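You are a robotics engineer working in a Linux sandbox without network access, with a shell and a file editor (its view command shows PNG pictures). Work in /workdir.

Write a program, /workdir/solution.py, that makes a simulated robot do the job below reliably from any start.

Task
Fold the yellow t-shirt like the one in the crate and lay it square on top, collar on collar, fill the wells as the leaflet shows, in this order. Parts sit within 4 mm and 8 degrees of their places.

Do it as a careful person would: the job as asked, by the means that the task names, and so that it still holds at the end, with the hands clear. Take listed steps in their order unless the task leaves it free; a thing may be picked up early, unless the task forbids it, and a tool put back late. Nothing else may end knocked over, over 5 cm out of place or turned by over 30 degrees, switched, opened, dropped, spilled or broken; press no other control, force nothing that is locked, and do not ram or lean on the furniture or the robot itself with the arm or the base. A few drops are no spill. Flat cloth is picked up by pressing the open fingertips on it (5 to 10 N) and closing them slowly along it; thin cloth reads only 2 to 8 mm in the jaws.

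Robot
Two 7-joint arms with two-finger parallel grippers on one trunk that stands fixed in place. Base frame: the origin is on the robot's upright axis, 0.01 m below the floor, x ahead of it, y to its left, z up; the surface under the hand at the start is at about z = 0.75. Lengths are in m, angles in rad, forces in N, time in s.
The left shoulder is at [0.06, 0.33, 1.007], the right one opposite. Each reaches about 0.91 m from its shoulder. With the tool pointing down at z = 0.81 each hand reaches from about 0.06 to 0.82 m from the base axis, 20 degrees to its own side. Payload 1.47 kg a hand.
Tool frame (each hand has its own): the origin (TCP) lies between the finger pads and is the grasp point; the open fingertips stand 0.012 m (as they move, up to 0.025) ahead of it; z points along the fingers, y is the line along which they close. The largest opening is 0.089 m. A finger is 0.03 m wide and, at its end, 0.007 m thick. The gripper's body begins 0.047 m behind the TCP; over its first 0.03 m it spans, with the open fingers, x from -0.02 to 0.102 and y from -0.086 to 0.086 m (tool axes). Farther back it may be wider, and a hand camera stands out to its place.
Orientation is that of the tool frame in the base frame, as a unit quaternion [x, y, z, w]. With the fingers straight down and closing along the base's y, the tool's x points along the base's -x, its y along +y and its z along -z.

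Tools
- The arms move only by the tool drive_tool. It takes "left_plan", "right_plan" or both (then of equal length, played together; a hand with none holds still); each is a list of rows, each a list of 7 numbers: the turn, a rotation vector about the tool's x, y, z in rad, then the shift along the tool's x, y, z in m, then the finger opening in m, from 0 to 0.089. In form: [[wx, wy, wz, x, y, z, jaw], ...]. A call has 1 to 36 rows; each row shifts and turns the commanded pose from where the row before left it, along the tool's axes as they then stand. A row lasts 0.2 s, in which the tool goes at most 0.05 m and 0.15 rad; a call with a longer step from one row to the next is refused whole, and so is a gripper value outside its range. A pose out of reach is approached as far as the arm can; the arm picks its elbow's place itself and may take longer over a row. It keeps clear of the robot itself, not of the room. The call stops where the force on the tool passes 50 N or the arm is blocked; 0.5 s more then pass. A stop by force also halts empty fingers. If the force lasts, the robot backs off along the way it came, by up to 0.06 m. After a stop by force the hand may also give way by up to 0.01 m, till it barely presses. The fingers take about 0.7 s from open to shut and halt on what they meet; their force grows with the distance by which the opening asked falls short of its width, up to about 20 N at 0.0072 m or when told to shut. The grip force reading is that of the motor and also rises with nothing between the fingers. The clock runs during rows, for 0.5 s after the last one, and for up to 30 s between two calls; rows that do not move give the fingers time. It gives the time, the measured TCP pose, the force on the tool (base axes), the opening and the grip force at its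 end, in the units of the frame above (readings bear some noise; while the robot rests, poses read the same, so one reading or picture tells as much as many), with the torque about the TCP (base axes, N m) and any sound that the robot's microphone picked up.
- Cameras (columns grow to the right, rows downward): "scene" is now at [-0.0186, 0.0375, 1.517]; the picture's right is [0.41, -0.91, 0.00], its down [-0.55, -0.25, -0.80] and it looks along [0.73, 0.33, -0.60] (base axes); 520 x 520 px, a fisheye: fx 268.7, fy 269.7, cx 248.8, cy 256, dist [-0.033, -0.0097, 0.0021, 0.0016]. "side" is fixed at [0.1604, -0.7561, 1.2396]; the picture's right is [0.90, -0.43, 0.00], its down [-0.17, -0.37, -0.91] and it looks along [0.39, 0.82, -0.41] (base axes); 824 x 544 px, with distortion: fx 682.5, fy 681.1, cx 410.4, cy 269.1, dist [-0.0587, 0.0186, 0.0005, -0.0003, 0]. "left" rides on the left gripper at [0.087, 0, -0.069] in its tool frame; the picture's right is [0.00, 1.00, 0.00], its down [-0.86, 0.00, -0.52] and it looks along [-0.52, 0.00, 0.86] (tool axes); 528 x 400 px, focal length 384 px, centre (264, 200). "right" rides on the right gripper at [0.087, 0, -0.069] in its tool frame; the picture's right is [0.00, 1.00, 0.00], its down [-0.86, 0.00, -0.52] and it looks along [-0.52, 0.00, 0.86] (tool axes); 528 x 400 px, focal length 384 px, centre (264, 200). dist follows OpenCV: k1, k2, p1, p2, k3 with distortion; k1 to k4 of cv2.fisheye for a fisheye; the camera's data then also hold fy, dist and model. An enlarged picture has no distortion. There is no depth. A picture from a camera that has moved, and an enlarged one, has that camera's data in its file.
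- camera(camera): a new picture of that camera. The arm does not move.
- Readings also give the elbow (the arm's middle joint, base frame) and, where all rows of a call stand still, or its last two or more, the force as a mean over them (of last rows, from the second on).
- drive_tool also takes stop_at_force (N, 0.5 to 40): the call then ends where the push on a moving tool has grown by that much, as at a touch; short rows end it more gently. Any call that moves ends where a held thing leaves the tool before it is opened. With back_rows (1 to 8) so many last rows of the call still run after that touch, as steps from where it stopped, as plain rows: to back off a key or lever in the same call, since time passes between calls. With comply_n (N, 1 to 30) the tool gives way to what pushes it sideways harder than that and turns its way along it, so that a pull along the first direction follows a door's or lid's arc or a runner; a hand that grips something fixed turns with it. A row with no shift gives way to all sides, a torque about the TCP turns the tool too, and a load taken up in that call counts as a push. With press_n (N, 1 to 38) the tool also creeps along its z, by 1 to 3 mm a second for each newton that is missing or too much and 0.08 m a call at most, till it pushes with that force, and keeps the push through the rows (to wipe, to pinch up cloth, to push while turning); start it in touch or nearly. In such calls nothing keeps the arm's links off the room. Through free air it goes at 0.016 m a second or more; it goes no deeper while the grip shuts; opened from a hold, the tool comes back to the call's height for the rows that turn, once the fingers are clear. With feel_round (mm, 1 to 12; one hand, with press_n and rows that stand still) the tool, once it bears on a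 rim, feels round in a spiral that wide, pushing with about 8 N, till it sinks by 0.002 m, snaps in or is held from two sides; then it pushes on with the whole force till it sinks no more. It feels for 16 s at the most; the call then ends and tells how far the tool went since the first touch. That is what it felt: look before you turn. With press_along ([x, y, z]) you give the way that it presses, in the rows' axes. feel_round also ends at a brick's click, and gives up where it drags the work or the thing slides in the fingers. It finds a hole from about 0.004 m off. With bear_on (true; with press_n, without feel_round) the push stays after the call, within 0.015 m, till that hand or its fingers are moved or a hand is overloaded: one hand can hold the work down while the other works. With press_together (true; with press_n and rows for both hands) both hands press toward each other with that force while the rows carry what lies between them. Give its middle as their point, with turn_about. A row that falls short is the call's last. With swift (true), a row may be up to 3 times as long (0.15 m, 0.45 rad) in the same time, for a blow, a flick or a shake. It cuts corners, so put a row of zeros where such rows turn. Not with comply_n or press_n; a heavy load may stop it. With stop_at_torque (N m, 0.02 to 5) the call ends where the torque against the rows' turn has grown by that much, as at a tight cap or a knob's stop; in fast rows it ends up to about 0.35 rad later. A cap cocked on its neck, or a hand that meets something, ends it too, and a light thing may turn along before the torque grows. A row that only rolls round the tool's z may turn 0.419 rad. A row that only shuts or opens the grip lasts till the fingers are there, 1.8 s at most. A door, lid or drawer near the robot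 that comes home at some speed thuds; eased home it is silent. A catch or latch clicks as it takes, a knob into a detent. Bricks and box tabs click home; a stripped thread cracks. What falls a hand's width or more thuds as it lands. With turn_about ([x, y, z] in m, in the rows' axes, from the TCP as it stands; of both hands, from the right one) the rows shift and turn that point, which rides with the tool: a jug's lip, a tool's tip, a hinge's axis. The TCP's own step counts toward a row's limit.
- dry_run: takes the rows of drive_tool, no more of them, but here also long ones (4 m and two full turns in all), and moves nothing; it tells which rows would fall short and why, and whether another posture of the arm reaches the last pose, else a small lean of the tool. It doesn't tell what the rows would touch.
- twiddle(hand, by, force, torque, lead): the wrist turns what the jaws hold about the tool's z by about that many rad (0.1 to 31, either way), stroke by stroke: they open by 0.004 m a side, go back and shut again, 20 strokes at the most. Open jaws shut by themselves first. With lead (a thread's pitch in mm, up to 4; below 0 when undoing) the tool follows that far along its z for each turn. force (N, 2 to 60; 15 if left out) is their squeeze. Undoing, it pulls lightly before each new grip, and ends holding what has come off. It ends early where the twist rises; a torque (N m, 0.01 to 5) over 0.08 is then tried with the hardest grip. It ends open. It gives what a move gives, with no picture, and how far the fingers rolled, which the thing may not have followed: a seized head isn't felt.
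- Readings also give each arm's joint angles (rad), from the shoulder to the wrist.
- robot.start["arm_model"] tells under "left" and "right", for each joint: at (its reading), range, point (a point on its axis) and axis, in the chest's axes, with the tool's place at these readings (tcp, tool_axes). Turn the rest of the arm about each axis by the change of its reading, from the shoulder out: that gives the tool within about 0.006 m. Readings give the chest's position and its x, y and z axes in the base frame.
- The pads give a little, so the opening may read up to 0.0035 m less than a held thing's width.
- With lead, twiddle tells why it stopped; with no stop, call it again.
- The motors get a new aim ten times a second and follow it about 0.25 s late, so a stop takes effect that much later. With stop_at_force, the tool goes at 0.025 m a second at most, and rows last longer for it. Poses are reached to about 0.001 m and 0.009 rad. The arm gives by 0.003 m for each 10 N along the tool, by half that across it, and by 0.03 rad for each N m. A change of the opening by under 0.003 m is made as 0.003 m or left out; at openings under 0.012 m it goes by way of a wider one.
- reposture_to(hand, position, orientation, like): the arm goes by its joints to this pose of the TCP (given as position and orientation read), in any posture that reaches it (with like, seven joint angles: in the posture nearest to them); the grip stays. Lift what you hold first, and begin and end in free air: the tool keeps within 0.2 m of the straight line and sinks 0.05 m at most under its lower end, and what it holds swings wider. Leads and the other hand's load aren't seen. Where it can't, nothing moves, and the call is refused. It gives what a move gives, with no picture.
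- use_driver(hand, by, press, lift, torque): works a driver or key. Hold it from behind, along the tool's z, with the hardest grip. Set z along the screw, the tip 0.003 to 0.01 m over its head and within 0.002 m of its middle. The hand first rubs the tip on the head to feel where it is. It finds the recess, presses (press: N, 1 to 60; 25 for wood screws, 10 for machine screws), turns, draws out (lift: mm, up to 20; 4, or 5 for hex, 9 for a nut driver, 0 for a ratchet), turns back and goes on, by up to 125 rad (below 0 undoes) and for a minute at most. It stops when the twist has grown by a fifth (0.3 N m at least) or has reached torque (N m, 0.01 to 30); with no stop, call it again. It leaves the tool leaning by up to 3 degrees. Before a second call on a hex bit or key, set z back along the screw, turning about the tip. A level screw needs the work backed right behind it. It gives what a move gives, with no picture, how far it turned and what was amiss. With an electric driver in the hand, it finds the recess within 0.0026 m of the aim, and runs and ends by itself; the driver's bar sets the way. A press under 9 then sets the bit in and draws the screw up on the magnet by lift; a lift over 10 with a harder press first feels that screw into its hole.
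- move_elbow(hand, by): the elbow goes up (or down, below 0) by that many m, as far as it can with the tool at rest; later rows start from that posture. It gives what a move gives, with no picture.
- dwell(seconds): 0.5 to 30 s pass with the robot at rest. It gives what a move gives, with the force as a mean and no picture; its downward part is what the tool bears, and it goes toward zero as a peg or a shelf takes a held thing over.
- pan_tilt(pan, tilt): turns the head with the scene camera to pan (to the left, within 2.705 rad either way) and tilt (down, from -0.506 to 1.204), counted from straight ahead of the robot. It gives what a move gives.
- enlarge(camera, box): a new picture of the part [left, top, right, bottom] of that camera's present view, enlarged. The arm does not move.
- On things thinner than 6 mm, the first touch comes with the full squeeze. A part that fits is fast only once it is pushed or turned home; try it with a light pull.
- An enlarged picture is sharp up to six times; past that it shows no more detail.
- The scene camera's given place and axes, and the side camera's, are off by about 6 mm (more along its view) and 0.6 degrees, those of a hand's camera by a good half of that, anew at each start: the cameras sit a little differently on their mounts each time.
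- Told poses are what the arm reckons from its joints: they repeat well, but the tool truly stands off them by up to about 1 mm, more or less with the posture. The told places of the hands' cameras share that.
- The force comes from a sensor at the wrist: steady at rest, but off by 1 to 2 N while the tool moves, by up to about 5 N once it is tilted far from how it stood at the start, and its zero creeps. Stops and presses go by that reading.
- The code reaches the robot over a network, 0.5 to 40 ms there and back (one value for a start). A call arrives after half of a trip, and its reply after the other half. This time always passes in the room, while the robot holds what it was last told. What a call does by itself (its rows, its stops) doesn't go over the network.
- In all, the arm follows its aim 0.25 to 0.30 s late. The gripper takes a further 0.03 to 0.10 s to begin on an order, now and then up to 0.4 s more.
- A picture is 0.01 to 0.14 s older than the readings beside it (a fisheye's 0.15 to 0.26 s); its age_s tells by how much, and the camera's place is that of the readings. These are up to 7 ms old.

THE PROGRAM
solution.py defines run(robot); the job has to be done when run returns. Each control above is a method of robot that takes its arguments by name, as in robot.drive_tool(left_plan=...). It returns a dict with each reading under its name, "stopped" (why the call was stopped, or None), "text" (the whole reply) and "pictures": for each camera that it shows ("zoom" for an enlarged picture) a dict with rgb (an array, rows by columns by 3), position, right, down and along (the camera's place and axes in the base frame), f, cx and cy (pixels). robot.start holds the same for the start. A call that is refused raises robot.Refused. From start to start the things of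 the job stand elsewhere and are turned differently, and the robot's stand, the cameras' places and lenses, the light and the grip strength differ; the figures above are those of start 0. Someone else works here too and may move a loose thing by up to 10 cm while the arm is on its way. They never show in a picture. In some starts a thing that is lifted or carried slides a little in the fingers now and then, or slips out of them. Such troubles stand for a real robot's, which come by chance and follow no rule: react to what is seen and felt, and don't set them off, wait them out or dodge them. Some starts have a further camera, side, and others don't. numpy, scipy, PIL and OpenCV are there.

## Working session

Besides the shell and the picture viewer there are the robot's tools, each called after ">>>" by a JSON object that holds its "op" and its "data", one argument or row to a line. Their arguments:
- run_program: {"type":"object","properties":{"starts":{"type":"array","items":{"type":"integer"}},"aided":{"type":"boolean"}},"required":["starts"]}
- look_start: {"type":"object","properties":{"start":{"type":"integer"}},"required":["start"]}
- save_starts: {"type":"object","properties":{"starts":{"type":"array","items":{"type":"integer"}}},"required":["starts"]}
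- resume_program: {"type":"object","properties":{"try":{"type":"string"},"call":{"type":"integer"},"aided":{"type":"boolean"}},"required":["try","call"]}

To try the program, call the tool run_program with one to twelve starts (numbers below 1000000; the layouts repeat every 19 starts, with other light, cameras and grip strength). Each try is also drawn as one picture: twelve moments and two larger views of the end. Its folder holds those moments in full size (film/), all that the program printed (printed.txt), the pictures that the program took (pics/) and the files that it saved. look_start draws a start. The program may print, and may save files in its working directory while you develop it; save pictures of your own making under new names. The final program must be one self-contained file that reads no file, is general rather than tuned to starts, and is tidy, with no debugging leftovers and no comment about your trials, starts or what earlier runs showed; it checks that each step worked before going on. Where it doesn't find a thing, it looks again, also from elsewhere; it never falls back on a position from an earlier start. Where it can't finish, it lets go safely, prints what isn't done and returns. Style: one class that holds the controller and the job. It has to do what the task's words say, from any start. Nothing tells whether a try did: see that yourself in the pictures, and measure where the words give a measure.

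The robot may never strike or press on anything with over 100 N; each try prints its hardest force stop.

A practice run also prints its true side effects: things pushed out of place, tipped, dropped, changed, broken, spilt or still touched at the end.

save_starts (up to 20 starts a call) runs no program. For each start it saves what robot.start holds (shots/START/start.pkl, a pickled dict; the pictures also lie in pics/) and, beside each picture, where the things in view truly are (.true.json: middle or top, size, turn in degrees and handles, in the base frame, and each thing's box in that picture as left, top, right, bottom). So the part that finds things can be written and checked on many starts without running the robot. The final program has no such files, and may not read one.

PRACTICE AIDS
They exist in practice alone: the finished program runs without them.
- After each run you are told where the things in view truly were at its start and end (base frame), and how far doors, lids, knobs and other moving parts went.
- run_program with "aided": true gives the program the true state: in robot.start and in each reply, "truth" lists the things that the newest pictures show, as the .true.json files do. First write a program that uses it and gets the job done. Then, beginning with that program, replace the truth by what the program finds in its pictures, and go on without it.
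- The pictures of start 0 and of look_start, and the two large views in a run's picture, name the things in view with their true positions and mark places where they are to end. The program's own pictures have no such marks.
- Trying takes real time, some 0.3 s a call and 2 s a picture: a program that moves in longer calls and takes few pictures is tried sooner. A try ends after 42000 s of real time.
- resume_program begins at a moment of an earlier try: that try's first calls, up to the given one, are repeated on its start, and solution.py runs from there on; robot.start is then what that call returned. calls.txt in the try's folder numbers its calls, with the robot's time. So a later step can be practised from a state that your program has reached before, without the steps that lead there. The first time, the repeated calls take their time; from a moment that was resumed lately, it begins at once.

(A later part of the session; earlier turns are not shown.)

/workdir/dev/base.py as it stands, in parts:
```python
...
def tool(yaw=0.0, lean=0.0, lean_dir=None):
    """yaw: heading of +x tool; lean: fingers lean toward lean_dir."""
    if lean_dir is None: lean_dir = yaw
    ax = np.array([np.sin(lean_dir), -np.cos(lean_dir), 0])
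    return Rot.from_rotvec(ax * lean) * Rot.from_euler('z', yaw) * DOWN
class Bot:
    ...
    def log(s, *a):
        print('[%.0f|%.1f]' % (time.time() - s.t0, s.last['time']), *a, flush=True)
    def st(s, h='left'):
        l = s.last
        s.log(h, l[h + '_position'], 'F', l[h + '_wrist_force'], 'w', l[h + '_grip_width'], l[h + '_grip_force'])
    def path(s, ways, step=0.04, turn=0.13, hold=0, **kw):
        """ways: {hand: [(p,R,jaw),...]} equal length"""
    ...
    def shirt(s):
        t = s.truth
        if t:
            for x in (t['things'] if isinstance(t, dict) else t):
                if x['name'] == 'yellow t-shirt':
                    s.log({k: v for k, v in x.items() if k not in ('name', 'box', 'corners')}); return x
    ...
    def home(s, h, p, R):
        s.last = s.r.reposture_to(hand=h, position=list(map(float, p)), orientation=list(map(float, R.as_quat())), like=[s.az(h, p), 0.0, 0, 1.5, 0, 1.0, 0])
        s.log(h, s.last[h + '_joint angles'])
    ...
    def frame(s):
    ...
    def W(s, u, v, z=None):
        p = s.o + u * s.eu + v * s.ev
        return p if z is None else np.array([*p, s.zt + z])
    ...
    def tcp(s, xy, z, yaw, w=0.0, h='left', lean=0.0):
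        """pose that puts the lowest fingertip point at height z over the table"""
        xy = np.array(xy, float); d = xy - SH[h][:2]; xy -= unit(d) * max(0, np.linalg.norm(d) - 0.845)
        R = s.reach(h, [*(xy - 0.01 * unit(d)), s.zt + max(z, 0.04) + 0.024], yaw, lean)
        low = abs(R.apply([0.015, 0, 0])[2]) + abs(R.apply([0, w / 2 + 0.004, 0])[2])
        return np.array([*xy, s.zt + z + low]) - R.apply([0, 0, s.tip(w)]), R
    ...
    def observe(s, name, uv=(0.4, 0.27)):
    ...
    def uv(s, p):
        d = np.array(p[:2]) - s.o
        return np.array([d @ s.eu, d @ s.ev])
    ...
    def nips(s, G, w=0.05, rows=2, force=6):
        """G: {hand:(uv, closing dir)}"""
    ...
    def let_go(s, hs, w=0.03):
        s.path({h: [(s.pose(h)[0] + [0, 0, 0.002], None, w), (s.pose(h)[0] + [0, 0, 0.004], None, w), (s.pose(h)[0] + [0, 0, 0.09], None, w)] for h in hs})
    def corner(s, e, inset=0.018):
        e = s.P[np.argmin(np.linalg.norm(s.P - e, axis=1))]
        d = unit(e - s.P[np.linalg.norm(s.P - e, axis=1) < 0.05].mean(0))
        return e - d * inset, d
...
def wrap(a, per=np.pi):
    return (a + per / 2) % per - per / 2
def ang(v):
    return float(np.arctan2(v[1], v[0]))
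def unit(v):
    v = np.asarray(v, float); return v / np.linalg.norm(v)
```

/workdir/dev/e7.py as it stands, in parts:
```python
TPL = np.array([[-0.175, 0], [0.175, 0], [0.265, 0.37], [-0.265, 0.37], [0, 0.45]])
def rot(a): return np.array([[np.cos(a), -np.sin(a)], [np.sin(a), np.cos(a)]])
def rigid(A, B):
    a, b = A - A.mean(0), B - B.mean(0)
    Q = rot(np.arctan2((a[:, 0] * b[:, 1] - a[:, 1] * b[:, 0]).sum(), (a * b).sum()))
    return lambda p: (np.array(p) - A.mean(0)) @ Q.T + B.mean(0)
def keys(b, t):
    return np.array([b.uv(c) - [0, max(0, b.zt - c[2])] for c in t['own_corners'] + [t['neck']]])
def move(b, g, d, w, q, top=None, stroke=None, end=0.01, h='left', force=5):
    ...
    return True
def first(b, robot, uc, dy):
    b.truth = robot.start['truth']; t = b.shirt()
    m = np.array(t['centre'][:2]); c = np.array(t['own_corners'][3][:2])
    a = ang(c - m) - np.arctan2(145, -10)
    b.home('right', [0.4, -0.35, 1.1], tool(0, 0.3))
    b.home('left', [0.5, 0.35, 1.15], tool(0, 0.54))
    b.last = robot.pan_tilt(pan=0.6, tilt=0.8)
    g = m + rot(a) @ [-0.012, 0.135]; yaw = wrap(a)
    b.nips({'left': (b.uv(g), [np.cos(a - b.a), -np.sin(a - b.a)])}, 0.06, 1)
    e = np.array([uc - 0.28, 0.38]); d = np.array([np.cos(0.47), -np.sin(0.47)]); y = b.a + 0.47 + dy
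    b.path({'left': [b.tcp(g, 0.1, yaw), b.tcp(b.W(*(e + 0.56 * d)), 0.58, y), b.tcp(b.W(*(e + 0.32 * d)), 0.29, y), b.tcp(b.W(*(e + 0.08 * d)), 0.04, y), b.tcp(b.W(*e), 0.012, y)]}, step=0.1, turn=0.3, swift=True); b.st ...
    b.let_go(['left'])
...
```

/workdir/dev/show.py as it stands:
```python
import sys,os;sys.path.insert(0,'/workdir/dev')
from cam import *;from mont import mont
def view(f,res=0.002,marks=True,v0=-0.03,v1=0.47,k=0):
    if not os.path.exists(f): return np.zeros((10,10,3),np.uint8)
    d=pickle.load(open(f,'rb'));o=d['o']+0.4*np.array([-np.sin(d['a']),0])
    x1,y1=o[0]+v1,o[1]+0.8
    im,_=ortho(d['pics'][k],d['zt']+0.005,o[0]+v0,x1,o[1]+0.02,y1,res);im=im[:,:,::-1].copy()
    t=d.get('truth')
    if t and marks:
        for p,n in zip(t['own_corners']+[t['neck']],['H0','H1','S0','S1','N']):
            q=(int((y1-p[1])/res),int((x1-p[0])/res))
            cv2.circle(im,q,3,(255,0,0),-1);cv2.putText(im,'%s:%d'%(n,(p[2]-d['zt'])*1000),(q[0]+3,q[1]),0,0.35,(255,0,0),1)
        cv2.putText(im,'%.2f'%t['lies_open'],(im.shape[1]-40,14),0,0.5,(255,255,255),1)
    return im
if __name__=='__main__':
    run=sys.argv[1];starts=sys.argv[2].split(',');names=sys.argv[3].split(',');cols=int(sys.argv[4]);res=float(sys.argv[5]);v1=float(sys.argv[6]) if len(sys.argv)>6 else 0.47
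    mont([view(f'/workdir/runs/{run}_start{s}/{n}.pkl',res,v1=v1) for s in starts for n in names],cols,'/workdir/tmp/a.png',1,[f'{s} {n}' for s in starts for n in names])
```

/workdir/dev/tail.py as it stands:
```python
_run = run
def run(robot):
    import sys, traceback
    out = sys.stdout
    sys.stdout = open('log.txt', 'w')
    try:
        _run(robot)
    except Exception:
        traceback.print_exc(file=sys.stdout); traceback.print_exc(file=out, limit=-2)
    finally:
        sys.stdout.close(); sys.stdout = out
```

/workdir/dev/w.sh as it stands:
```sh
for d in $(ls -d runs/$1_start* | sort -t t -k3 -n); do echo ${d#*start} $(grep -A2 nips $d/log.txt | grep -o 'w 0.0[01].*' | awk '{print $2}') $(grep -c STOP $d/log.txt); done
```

View /workdir/tmp/a.png

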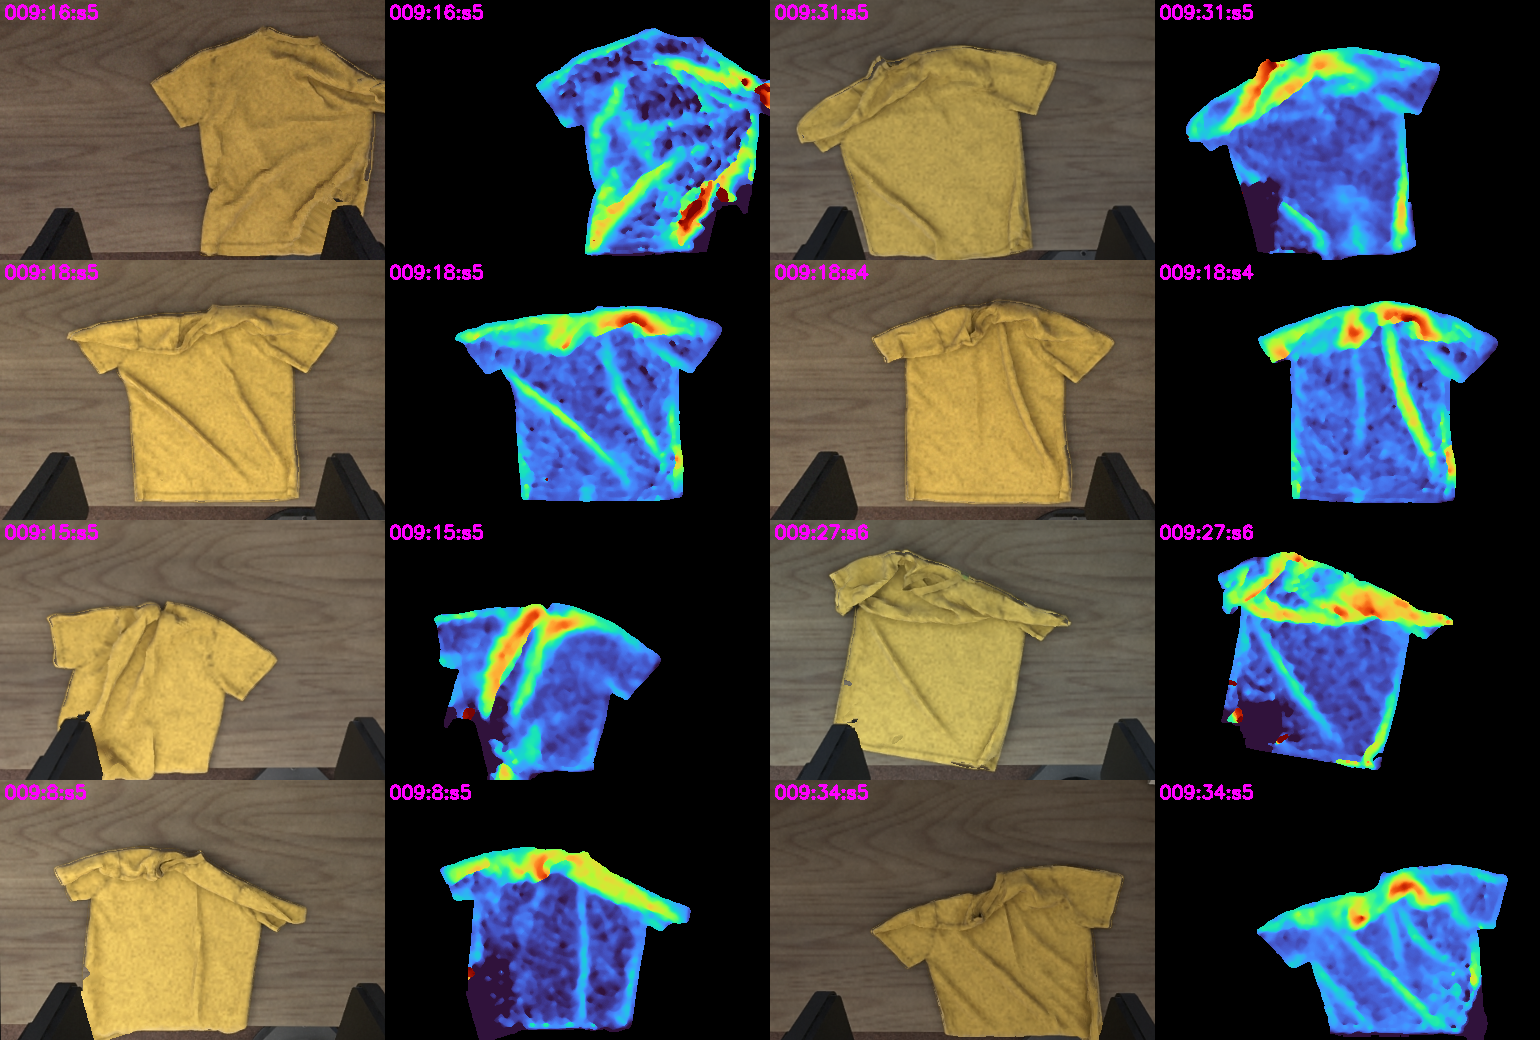

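```bash
cd /workdir
python - <<'EOF'
s=open('dev/e7.py').read()
head=s[:s.index('def first')].replace("[[-0.175, 0], [0.175, 0], [0.265, 0.37], [-0.265, 0.37], [0, 0.45]]","[[-0.16, 0], [0.16, 0], [0.258, 0.365], [-0.258, 0.365], [0, 0.455]]")
open('dev/lib2.py','w').write(head+'''
def lay(b, e, d, y, pre, L=0.56, h='left'):
    b.path({h: pre + [b.tcp(b.W(*(e - L * d)), L + 0.02, y, h=h), b.tcp(b.W(*(e - 0.57 * L * d)), 0.52 * L, y, h=h), b.tcp(b.W(*(e - 0.08 * d)), 0.04, y, h=h), b.tcp(b.W(*e), 0.012, y, h=h)]}, step=0.1, turn=0.3, swift=True); b.st(h)
    b.let_go([h])
def first(b, robot, e, al, dy):
    b.truth = robot.start['truth']; t = b.shirt()
    m = np.array(t['centre'][:2]); c = np.array(t['own_corners'][3][:2])
    a = ang(c - m) - np.arctan2(145, -10)
    b.home('right', [0.4, -0.35, 1.1], tool(0, 0.3))
    b.home('left', [0.5, 0.35, 1.15], tool(0, 0.54))
    b.last = robot.pan_tilt(pan=0.6, tilt=0.8)
    g = m + rot(a) @ [-0.012, 0.135]; yaw = wrap(a)
    b.nips({'left': (b.uv(g), [np.cos(a - b.a), -np.sin(a - b.a)])}, 0.06, 1)
    lay(b, np.array(e), np.array([-np.cos(al), np.sin(al)]), b.a + al + dy, [b.tcp(g, 0.1, yaw)])
''')
EOF
cat > dev/e8.py <<'EOF'
def run(robot):
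    b = Bot(robot); b.frame()
    k = [5, 8, 12, 13, 15, 16, 18, 24, 27, 31, 34, 35].index(b.start)
    first(b, robot, [0.12, 0.28], 0.1, 0.3)
    C = keys(b, b.observe('s1')); uc = 0.42
    g, d = b.corner(C[1], 0.012); d0 = unit(C[1] - C[3])
    b.nips({'left': (g, d0)}, 0.05, 1); y = b.yaws['left']
    peel = k % 2; mode = k // 4
    pre = [b.tcp(b.W(*(g - s * d0)), z, y) for s, z in ([(0.03, 0.06), (0.25, 0.14), (0.52, 0.3)] if peel else [(0.0, 0.06), (0.2, 0.3)])]
    if mode == 0:
        lay(b, np.array([uc + 0.16, 0.03]), unit([0.6, -0.8]), y + 0.9, pre)
    elif mode == 1:
        lay(b, np.array([uc - 0.16, 0.45]), unit([-0.55, 0.84]), y - 2.1, pre + [b.tcp(b.W(0.35, 0.15), 0.58, y - 1)])
    else:
        e = np.array([uc - 0.16, 0.45]); d = unit([-0.5, 0.87])
        b.path({'left': pre + [b.tcp(b.W(0.35, 0.15), 0.58, y - 0.8), b.tcp(b.W(0.5, -0.12), 0.55, y - 1.6), b.tcp(b.W(0.5, -0.12), 0.15, y - 1.6), b.tcp(b.W(0.5, 0.03), 0.04, y - 1.6), b.tcp(b.W(*e), 0.012, y - 1.9)]}, step=0.1, turn=0.3, swift=True)
        b.let_go(['left'])
    for n in (2, 3, 4, 5):
        t = b.observe('s%d' % n); C = keys(b, t)
        if n == 5: break
        ids = [1, 3, 4]
        f = rigid(TPL[ids], C[ids]); e = np.linalg.norm(f(TPL) - C, axis=1)
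        f = rigid(TPL[e < 0.05], C[e < 0.05]) if (e < 0.05).sum() > 2 else f
        e = np.linalg.norm(f(TPL) - C, axis=1); i = int(np.argmax(e[:4])); b.log(np.round(e, 3))
        if e[i] < 0.015: continue
        q = f(TPL[i]); p = C[i]
        out = unit(q - p); b0 = unit(f(TPL[i] + [[-1, -1], [1, -1], [1, 0], [-1, 0]][i]) - q)
        edge = b.m[np.linalg.norm(b.UV - p, axis=-1) < 0.03].mean() < 0.6
        bis = b.corner(p)[1] if edge else b0 - 2 * (b0 @ out) * out
        move(b, p - 0.012 * bis, bis, 0.04 if edge else 0.035, q, None, 0.04 * b0)
    if t['lies_open'] < 0.85: return
    for sgn in (1, -1):
        if sgn == 1: f = rigid(TPL, C)
        for x in [[(0.25, 0.35), (0.16, 0.03)], [(0.16, 0.03), (0.25, 0.35)], [(0.16, 0.13), (0.25, 0.35)]][k % 3]:
            ex = f([-sgn, 0]) - f([0, 0])
            move(b, f([sgn * (x[0] - 0.004), x[1]]), ex, 0.05, f([sgn * (0.222 - x[0]), x[1]]), None, None, end=0.014)
        b.observe('f%d' % (1 + (sgn < 0)))
EOF
cat dev/cam.py dev/base.py dev/lib2.py dev/e8.py dev/tail.py > solution.py
```

```text
(no output)
```

>>> {"op": "run_program", "data": {
  "starts": [5,8,12,13,15,16,18,24,27,31,34,35],
  "aided": true
}}

```text
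start 5: the program ran to its end; ended at 167 s after 105 calls; force stops 0; side effects: none; picture: runs/010_start5/film.png
truly, at the start (base frame, m): yellow t-shirt middle [0.538, 0.395, 0.775], its own corners (two of the hem, then the upper outer ends) [[0.483, 0.374, 0.754], [0.511, 0.419, 0.751], [0.547, 0.361, 0.75], [0.542, 0.541, 0.756]], the middle of its top edge [0.58, 0.431, 0.751], 21% lying open; coffee tin middle [0.506, -0.328, 0.796], turned 65.0 degrees; honey jar middle [0.484, -0.128, 0.781], turned -164.0 degrees; nut tin middle [0.595, -0.529, 0.777], turned 84.0 degrees; soap carton middle [0.477, -0.244, 0.784], turned -68.0 degrees; folded yellow t-shirt middle [0.708, -0.233, 0.767], turned -88.0 degrees; gift crate middle [0.713, -0.282, 0.767], turned -87.0 degrees
truly, at the end (base frame, m): yellow t-shirt middle [0.636, 0.317, 0.758], its own corners (two of the hem, then the upper outer ends) [[0.424, 0.197, 0.759], [0.421, 0.297, 0.771], [0.75, 0.279, 0.762], [0.722, 0.371, 0.771]], the middle of its top edge [0.837, 0.387, 0.751], 51% lying open; coffee tin middle [0.506, -0.328, 0.796], turned 65.0 degrees; honey jar middle [0.484, -0.128, 0.781], turned -164.0 degrees; nut tin middle [0.595, -0.529, 0.777], turned 84.0 degrees; soap carton middle [0.477, -0.244, 0.784], turned -68.0 degrees

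start 8: the program ran to its end; ended at 108 s after 69 calls; force stops 0; side effects: none; picture: runs/010_start8/film.png
truly, at the start (base frame, m): yellow t-shirt middle [0.677, 0.432, 0.76], its own corners (two of the hem, then the upper outer ends) [[0.619, 0.421, 0.739], [0.654, 0.462, 0.735], [0.68, 0.398, 0.734], [0.706, 0.576, 0.74]], the middle of its top edge [0.724, 0.462, 0.735], 20% lying open; coffee tin middle [0.507, -0.034, 0.781], turned 165.0 degrees; honey jar middle [0.474, -0.312, 0.766], turned 176.0 degrees; nut tin middle [0.489, -0.451, 0.761], turned 61.0 degrees; soap carton middle [0.504, -0.11, 0.768], turned -134.0 degrees; folded yellow t-shirt middle [0.704, -0.153, 0.752], turned -92.0 degrees; gift crate middle [0.706, -0.203, 0.751], turned -91.0 degrees
truly, at the end (base frame, m): yellow t-shirt middle [0.535, 0.239, 0.739], its own corners (two of the hem, then the upper outer ends) [[0.502, 0.127, 0.752], [0.442, 0.258, 0.618], [0.575, 0.39, 0.749], [0.739, 0.122, 0.74]], the middle of its top edge [0.637, 0.335, 0.735], 43% lying open; coffee tin middle [0.507, -0.034, 0.781], turned 165.0 degrees; honey jar middle [0.474, -0.312, 0.766], turned 176.0 degrees; nut tin middle [0.489, -0.451, 0.761], turned 61.0 degrees; soap carton middle [0.504, -0.11, 0.768], turned -134.0 degrees

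start 12: the program ran to its end; ended at 119 s after 69 calls; force stops 0; side effects: none; picture: runs/010_start12/film.png
truly, at the start (base frame, m): yellow t-shirt middle [0.618, 0.437, 0.761], its own corners (two of the hem, then the upper outer ends) [[0.559, 0.428, 0.74], [0.597, 0.467, 0.737], [0.619, 0.402, 0.736], [0.654, 0.578, 0.742]], the middle of its top edge [0.667, 0.463, 0.737], 20% lying open; coffee tin middle [0.539, -0.23, 0.782], turned -155.0 degrees; honey jar middle [0.549, -0.112, 0.767], turned 104.0 degrees; nut tin middle [0.532, -0.397, 0.763], turned -76.0 degrees; soap carton middle [0.554, -0.036, 0.77], turned 80.0 degrees; gift crate middle [0.748, -0.157, 0.753], turned -90.0 degrees; folded yellow t-shirt middle [0.744, -0.108, 0.753], turned -90.0 degrees
truly, at the end (base frame, m): yellow t-shirt middle [0.585, 0.656, 0.754], its own corners (two of the hem, then the upper outer ends) [[0.488, 0.549, 0.74], [0.466, 0.665, 0.745], [0.646, 0.706, 0.744], [0.488, 0.489, 0.745]], the middle of its top edge [0.743, 0.602, 0.745], 37% lying open; coffee tin middle [0.539, -0.23, 0.782], turned -155.0 degrees; honey jar middle [0.549, -0.112, 0.767], turned 104.0 degrees; nut tin middle [0.532, -0.397, 0.763], turned -76.0 degrees; soap carton middle [0.554, -0.036, 0.77], turned 80.0 degrees

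start 13: the program ran to its end; ended at 119 s after 69 calls; force stops 0; side effects: none; picture: runs/010_start13/film.png
truly, at the start (base frame, m): yellow t-shirt middle [0.67, 0.317, 0.764], its own corners (two of the hem, then the upper outer ends) [[0.611, 0.313, 0.743], [0.65, 0.349, 0.74], [0.669, 0.282, 0.739], [0.715, 0.456, 0.745]], the middle of its top edge [0.72, 0.341, 0.74], 21% lying open; coffee tin middle [0.466, -0.247, 0.785], turned -179.0 degrees; honey jar middle [0.444, -0.131, 0.77], turned -75.0 degrees; nut tin middle [0.41, -0.386, 0.766], turned -109.0 degrees; soap carton middle [0.461, -0.025, 0.773], turned 100.0 degrees; folded yellow t-shirt middle [0.664, -0.228, 0.756], turned -96.0 degrees; gift crate middle [0.663, -0.278, 0.756], turned -95.0 degrees
truly, at the end (base frame, m): yellow t-shirt middle [0.473, 0.249, 0.681], its own corners (two of the hem, then the upper outer ends) [[0.41, 0.092, 0.483], [0.438, 0.406, 0.474], [0.541, 0.475, 0.748], [0.501, 0.013, 0.744]], the middle of its top edge [0.63, 0.234, 0.74], 50% lying open; coffee tin middle [0.466, -0.247, 0.785], turned -179.0 degrees; honey jar middle [0.444, -0.131, 0.77], turned -75.0 degrees; nut tin middle [0.41, -0.386, 0.766], turned -109.0 degrees; soap carton middle [0.461, -0.025, 0.773], turned 100.0 degrees; gift crate middle [0.663, -0.278, 0.756], turned -95.0 degrees

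start 15: the program ran to its end; ended at 155 s after 99 calls; force stops 0; side effects: none; picture: runs/010_start15/film.png
truly, at the start (base frame, m): yellow t-shirt middle [0.639, 0.482, 0.775], its own corners (two of the hem, then the upper outer ends) [[0.589, 0.449, 0.754], [0.607, 0.5, 0.75], [0.655, 0.451, 0.75], [0.612, 0.625, 0.756]], the middle of its top edge [0.672, 0.527, 0.75], 20% lying open; coffee tin middle [0.524, -0.252, 0.796], turned -132.0 degrees; honey jar middle [0.527, -0.062, 0.781], turned 51.0 degrees; nut tin middle [0.542, -0.396, 0.777], turned 108.0 degrees; soap carton middle [0.551, -0.134, 0.784], turned -106.0 degrees; folded yellow t-shirt middle [0.741, -0.117, 0.767], turned -84.0 degrees; gift crate middle [0.75, -0.166, 0.767], turned -84.0 degrees
truly, at the end (base frame, m): yellow t-shirt middle [0.589, 0.333, 0.754], its own corners (two of the hem, then the upper outer ends) [[0.75, 0.514, 0.763], [0.811, 0.421, 0.78], [0.502, 0.299, 0.768], [0.387, 0.465, 0.73]], the middle of its top edge [0.424, 0.187, 0.75], 65% lying open; coffee tin middle [0.524, -0.252, 0.796], turned -132.0 degrees; honey jar middle [0.527, -0.062, 0.781], turned 51.0 degrees; nut tin middle [0.542, -0.396, 0.777], turned 108.0 degrees; soap carton middle [0.551, -0.134, 0.784], turned -106.0 degrees

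start 16: the program ran to its end; ended at 99 s after 56 calls; force stops 0; side effects: none; picture: runs/010_start16/film.png
truly, at the start (base frame, m): yellow t-shirt middle [0.749, 0.433, 0.762], its own corners (two of the hem, then the upper outer ends) [[0.69, 0.421, 0.741], [0.726, 0.462, 0.737], [0.752, 0.398, 0.736], [0.777, 0.576, 0.742]], the middle of its top edge [0.796, 0.462, 0.737], 20% lying open; coffee tin middle [0.473, -0.254, 0.783], turned 105.0 degrees; honey jar middle [0.522, -0.085, 0.768], turned -67.0 degrees; nut tin middle [0.495, -0.425, 0.763], turned 93.0 degrees; soap carton middle [0.525, -0.177, 0.77], turned -113.0 degrees; folded yellow t-shirt middle [0.721, -0.213, 0.754], turned -96.0 degrees; gift crate middle [0.718, -0.262, 0.753], turned -96.0 degrees
truly, at the end (base frame, m): yellow t-shirt middle [0.64, 0.028, 0.747], its own corners (two of the hem, then the upper outer ends) [[0.616, 0.268, 0.737], [0.902, 0.125, 0.747], [0.678, -0.146, 0.746], [0.404, 0.016, 0.729]], the middle of its top edge [0.505, -0.05, 0.737], 63% lying open; coffee tin middle [0.473, -0.254, 0.783], turned 105.0 degrees; honey jar middle [0.522, -0.085, 0.768], turned -67.0 degrees; nut tin middle [0.495, -0.425, 0.763], turned 93.0 degrees; soap carton middle [0.525, -0.177, 0.77], turned -113.0 degrees
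solution.py:336: RuntimeWarning: Mean of empty slice.
  edge = b.m[np.linalg.norm(b.UV - p, axis=-1) < 0.03].mean() < 0.6
  ret = ret.dtype.type(ret / rcount)
Traceback (most recent call last):
IndexError: index -1 is out of bounds for axis 0 with size 0

start 18: the program ran to its end; ended at 100 s after 66 calls; force stops 0; side effects: none; picture: runs/010_start18/film.png
truly, at the start (base frame, m): yellow t-shirt middle [0.765, 0.374, 0.758], its own corners (two of the hem, then the upper outer ends) [[0.713, 0.346, 0.737], [0.734, 0.395, 0.733], [0.778, 0.342, 0.733], [0.75, 0.519, 0.739]], the middle of its top edge [0.801, 0.416, 0.733], 20% lying open; coffee tin middle [0.542, -0.307, 0.779], turned -84.0 degrees; honey jar middle [0.545, -0.045, 0.764], turned -33.0 degrees; nut tin middle [0.521, -0.49, 0.76], turned -94.0 degrees; soap carton middle [0.53, -0.183, 0.767], turned 57.0 degrees; gift crate middle [0.75, -0.266, 0.75], turned -95.0 degrees; folded yellow t-shirt middle [0.751, -0.216, 0.75], turned -95.0 degrees
truly, at the end (base frame, m): yellow t-shirt middle [0.69, 0.37, 0.741], its own corners (two of the hem, then the upper outer ends) [[0.784, 0.391, 0.754], [0.908, 0.175, 0.741], [0.689, 0.36, 0.733], [0.57, 0.586, 0.74]], the middle of its top edge [0.518, 0.421, 0.716], 45% lying open; coffee tin middle [0.542, -0.307, 0.779], turned -84.0 degrees; honey jar middle [0.545, -0.045, 0.764], turned -33.0 degrees; nut tin middle [0.521, -0.49, 0.76], turned -94.0 degrees; soap carton middle [0.53, -0.183, 0.767], turned 57.0 degrees

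start 24: the program ran to its end; ended at 107 s after 69 calls; force stops 0; side effects: none; picture: runs/010_start24/film.png
truly, at the start (base frame, m): yellow t-shirt middle [0.538, 0.395, 0.77], its own corners (two of the hem, then the upper outer ends) [[0.483, 0.374, 0.749], [0.511, 0.419, 0.745], [0.547, 0.361, 0.745], [0.542, 0.541, 0.751]], the middle of its top edge [0.58, 0.431, 0.745], 21% lying open; coffee tin middle [0.506, -0.328, 0.791], turned 65.0 degrees; honey jar middle [0.484, -0.128, 0.776], turned -164.0 degrees; nut tin middle [0.595, -0.529, 0.772], turned 84.0 degrees; soap carton middle [0.477, -0.244, 0.779], turned -68.0 degrees; gift crate middle [0.713, -0.282, 0.762], turned -87.0 degrees; folded yellow t-shirt middle [0.708, -0.233, 0.762], turned -88.0 degrees
truly, at the end (base frame, m): yellow t-shirt middle [0.632, 0.154, 0.752], its own corners (two of the hem, then the upper outer ends) [[0.677, 0.399, 0.754], [0.882, 0.187, 0.755], [0.646, -0.048, 0.753], [0.463, 0.318, 0.753]], the middle of its top edge [0.498, 0.067, 0.748], 68% lying open; coffee tin middle [0.506, -0.328, 0.791], turned 65.0 degrees; honey jar middle [0.484, -0.128, 0.776], turned -164.0 degrees; nut tin middle [0.595, -0.529, 0.772], turned 84.0 degrees; soap carton middle [0.477, -0.244, 0.779], turned -68.0 degrees

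start 27: the program ran to its end; ended at 123 s after 69 calls; force stops 0; side effects: none; picture: runs/010_start27/film.png
truly, at the start (base frame, m): yellow t-shirt middle [0.677, 0.432, 0.768], its own corners (two of the hem, then the upper outer ends) [[0.619, 0.421, 0.748], [0.654, 0.462, 0.744], [0.68, 0.398, 0.743], [0.706, 0.576, 0.749]], the middle of its top edge [0.724, 0.462, 0.744], 20% lying open; coffee tin middle [0.507, -0.034, 0.789], turned 165.0 degrees; honey jar middle [0.474, -0.312, 0.774], turned 176.0 degrees; nut tin middle [0.489, -0.451, 0.77], turned 61.0 degrees; soap carton middle [0.504, -0.11, 0.777], turned -134.0 degrees; gift crate middle [0.706, -0.203, 0.76], turned -91.0 degrees; folded yellow t-shirt middle [0.704, -0.153, 0.76], turned -92.0 degrees
truly, at the end (base frame, m): yellow t-shirt middle [0.779, 0.041, 0.768], its own corners (two of the hem, then the upper outer ends) [[0.83, 0.06, 0.747], [0.777, 0.254, 0.753], [0.82, 0.138, 0.771], [0.78, -0.084, 0.774]], the middle of its top edge [0.737, 0.028, 0.775], 27% lying open; coffee tin middle [0.507, -0.034, 0.789], turned 165.0 degrees; honey jar middle [0.474, -0.312, 0.774], turned 176.0 degrees; nut tin middle [0.489, -0.451, 0.77], turned 61.0 degrees; soap carton middle [0.504, -0.11, 0.777], turned -134.0 degrees

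start 31: the program ran to its end; ended at 75 s after 43 calls; force stops 0; side effects: none; picture: runs/010_start31/film.png
truly, at the start (base frame, m): yellow t-shirt middle [0.618, 0.437, 0.759], its own corners (two of the hem, then the upper outer ends) [[0.559, 0.428, 0.738], [0.597, 0.467, 0.734], [0.619, 0.402, 0.733], [0.654, 0.578, 0.739]], the middle of its top edge [0.667, 0.463, 0.734], 20% lying open; coffee tin middle [0.539, -0.23, 0.78], turned -155.0 degrees; honey jar middle [0.549, -0.112, 0.765], turned 104.0 degrees; nut tin middle [0.532, -0.397, 0.76], turned -76.0 degrees; soap carton middle [0.554, -0.036, 0.767], turned 80.0 degrees; folded yellow t-shirt middle [0.744, -0.108, 0.751], turned -90.0 degrees; gift crate middle [0.748, -0.157, 0.75], turned -90.0 degrees
truly, at the end (base frame, m): yellow t-shirt middle [0.667, 0.158, 0.743], its own corners (two of the hem, then the upper outer ends) [[0.616, 0.356, 0.734], [0.934, 0.276, 0.743], [0.691, 0.002, 0.741], [0.499, 0.019, 0.737]], the middle of its top edge [0.537, 0.051, 0.734], 60% lying open; coffee tin middle [0.539, -0.23, 0.78], turned -155.0 degrees; honey jar middle [0.549, -0.112, 0.765], turned 104.0 degrees; nut tin middle [0.532, -0.397, 0.76], turned -76.0 degrees; soap carton middle [0.554, -0.036, 0.767], turned 80.0 degrees
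Traceback (most recent call last):
IndexError: index -1 is out of bounds for axis 0 with size 0

start 34: the program ran to its end; ended at 106 s after 68 calls; force stops 1, the hardest at 103 N; side effects: none; picture: runs/010_start34/film.png
truly, at the start (base frame, m): yellow t-shirt middle [0.639, 0.482, 0.768], its own corners (two of the hem, then the upper outer ends) [[0.589, 0.449, 0.747], [0.607, 0.5, 0.743], [0.655, 0.451, 0.742], [0.612, 0.625, 0.748]], the middle of its top edge [0.672, 0.527, 0.743], 20% lying open; coffee tin middle [0.524, -0.252, 0.789], turned -132.0 degrees; honey jar middle [0.527, -0.062, 0.774], turned 51.0 degrees; nut tin middle [0.542, -0.396, 0.769], turned 108.0 degrees; soap carton middle [0.551, -0.134, 0.776], turned -106.0 degrees; gift crate middle [0.75, -0.166, 0.759], turned -84.0 degrees; folded yellow t-shirt middle [0.741, -0.117, 0.76], turned -84.0 degrees
truly, at the end (base frame, m): yellow t-shirt middle [0.714, 0.047, 0.767], its own corners (two of the hem, then the upper outer ends) [[0.68, 0.058, 0.75], [0.873, 0.267, 0.743], [0.822, -0.05, 0.763], [0.662, 0.037, 0.769]], the middle of its top edge [0.572, -0.052, 0.772], 28% lying open; coffee tin middle [0.524, -0.252, 0.789], turned -132.0 degrees; honey jar middle [0.527, -0.062, 0.774], turned 51.0 degrees; nut tin middle [0.542, -0.396, 0.769], turned 108.0 degrees; soap carton middle [0.551, -0.134, 0.776], turned -106.0 degrees

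start 35: the program ran to its end; ended at 111 s after 69 calls; force stops 2, the hardest at 55 N; side effects: none; picture: runs/010_start35/film.png
truly, at the start (base frame, m): yellow t-shirt middle [0.749, 0.433, 0.774], its own corners (two of the hem, then the upper outer ends) [[0.69, 0.421, 0.753], [0.726, 0.462, 0.749], [0.752, 0.398, 0.748], [0.777, 0.576, 0.754]], the middle of its top edge [0.796, 0.462, 0.749], 20% lying open; coffee tin middle [0.473, -0.254, 0.795], turned 105.0 degrees; honey jar middle [0.522, -0.085, 0.78], turned -67.0 degrees; nut tin middle [0.495, -0.425, 0.775], turned 93.0 degrees; soap carton middle [0.525, -0.177, 0.782], turned -113.0 degrees
truly, at the end (base frame, m): yellow t-shirt middle [0.612, 0.06, 0.748], its own corners (two of the hem, then the upper outer ends) [[0.65, 0.341, 0.752], [0.892, 0.127, 0.749], [0.644, -0.119, 0.79], [0.459, 0.117, 0.618]], the middle of its top edge [0.489, -0.07, 0.774], 74% lying open; coffee tin middle [0.473, -0.254, 0.795], turned 105.0 degrees; honey jar middle [0.522, -0.085, 0.78], turned -67.0 degrees; nut tin middle [0.495, -0.425, 0.775], turned 93.0 degrees; soap carton middle [0.525, -0.177, 0.782], turned -113.0 degrees
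```

```bash
cd /workdir; sh dev/w.sh 010; ls runs/010_*/f?.pkl; python dev/show.py 010 5,8,12,13,15,16,18,24,27,31,34,35 s1,s2,s5 6 0.0024 0.52
```

```text
5 0.0021 0.0036 0.0036 0.0025 0.0032 0.0047 0.0032 0.0021 0.0025 0
8 0.002 0.0027 0.0043 0.0043 0.0035 0
12 0.0023 0.003 0.0023 0.0065 0.003 0
13 0.0024 0.0032 0.0056 0.0056 0.006 0
15 0.0022 0.0033 0.0044 0.003 0.0033 0.0022 0.0022 0
16 0.0026 0.0032 0.0058 0.0048 0
18 0.0023 0.0044 0
24 0.0023 0.0036 0.005 0.004 0.0059 0
27 0.0019 0.0031 0.0019 0.0067 0.0019 0
31 0.0024 0.0031 0.0027 0
34 0.0026 0.0035 0.0003 0.0019 0.0029 1
35 0.0028 0.0048 0.006 0.0021 0.0064 2
runs/010_start15/f1.pkl
runs/010_start15/f2.pkl
runs/010_start5/f1.pkl
runs/010_start5/f2.pkl
```

View /workdir/tmp/a.png

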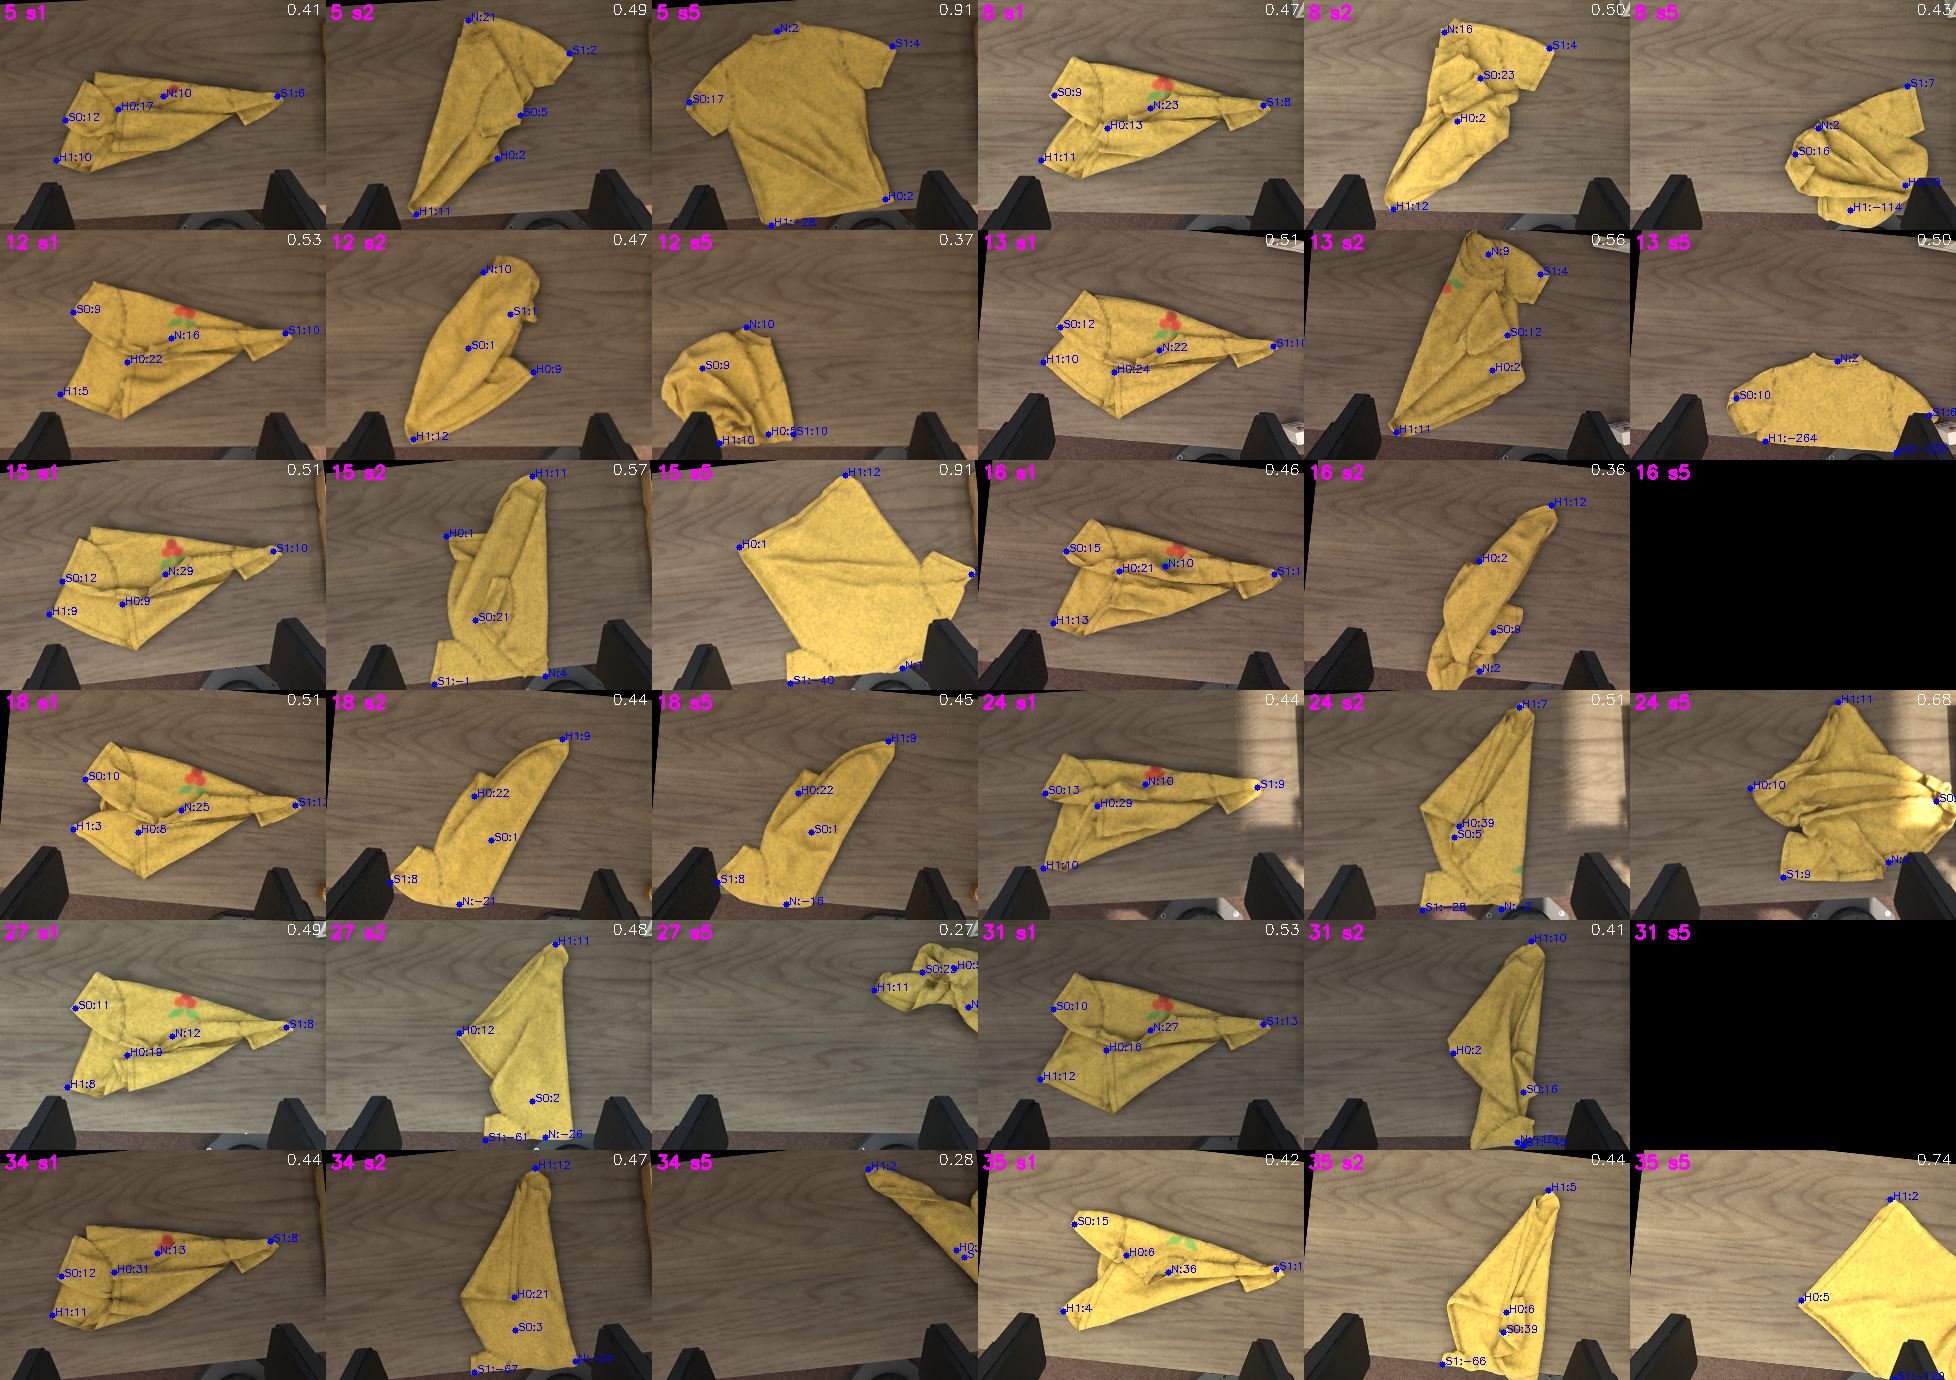

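```bash
cd /workdir; grep -B2 STOP runs/010_start34/log.txt | cut -c1-170; python dev/show.py 010 5,15,13,35,24 s2,s3,s4,f1,f2 5 0.002 0.52
```

```text
[389|68.9] left [0.4896, 0.3148, 0.7739] F [-0.2, -0.1, 2.4] w 0.0346 0.0
[417|70.8] left [0.4897, 0.315, 0.773] F [-0.1, 0.6, 2.2] w 0.0019 28.5
[451|73.9] STOP stopped in row 12 (left hand): the force on the tool passed its limit at 103 N (the readin
```

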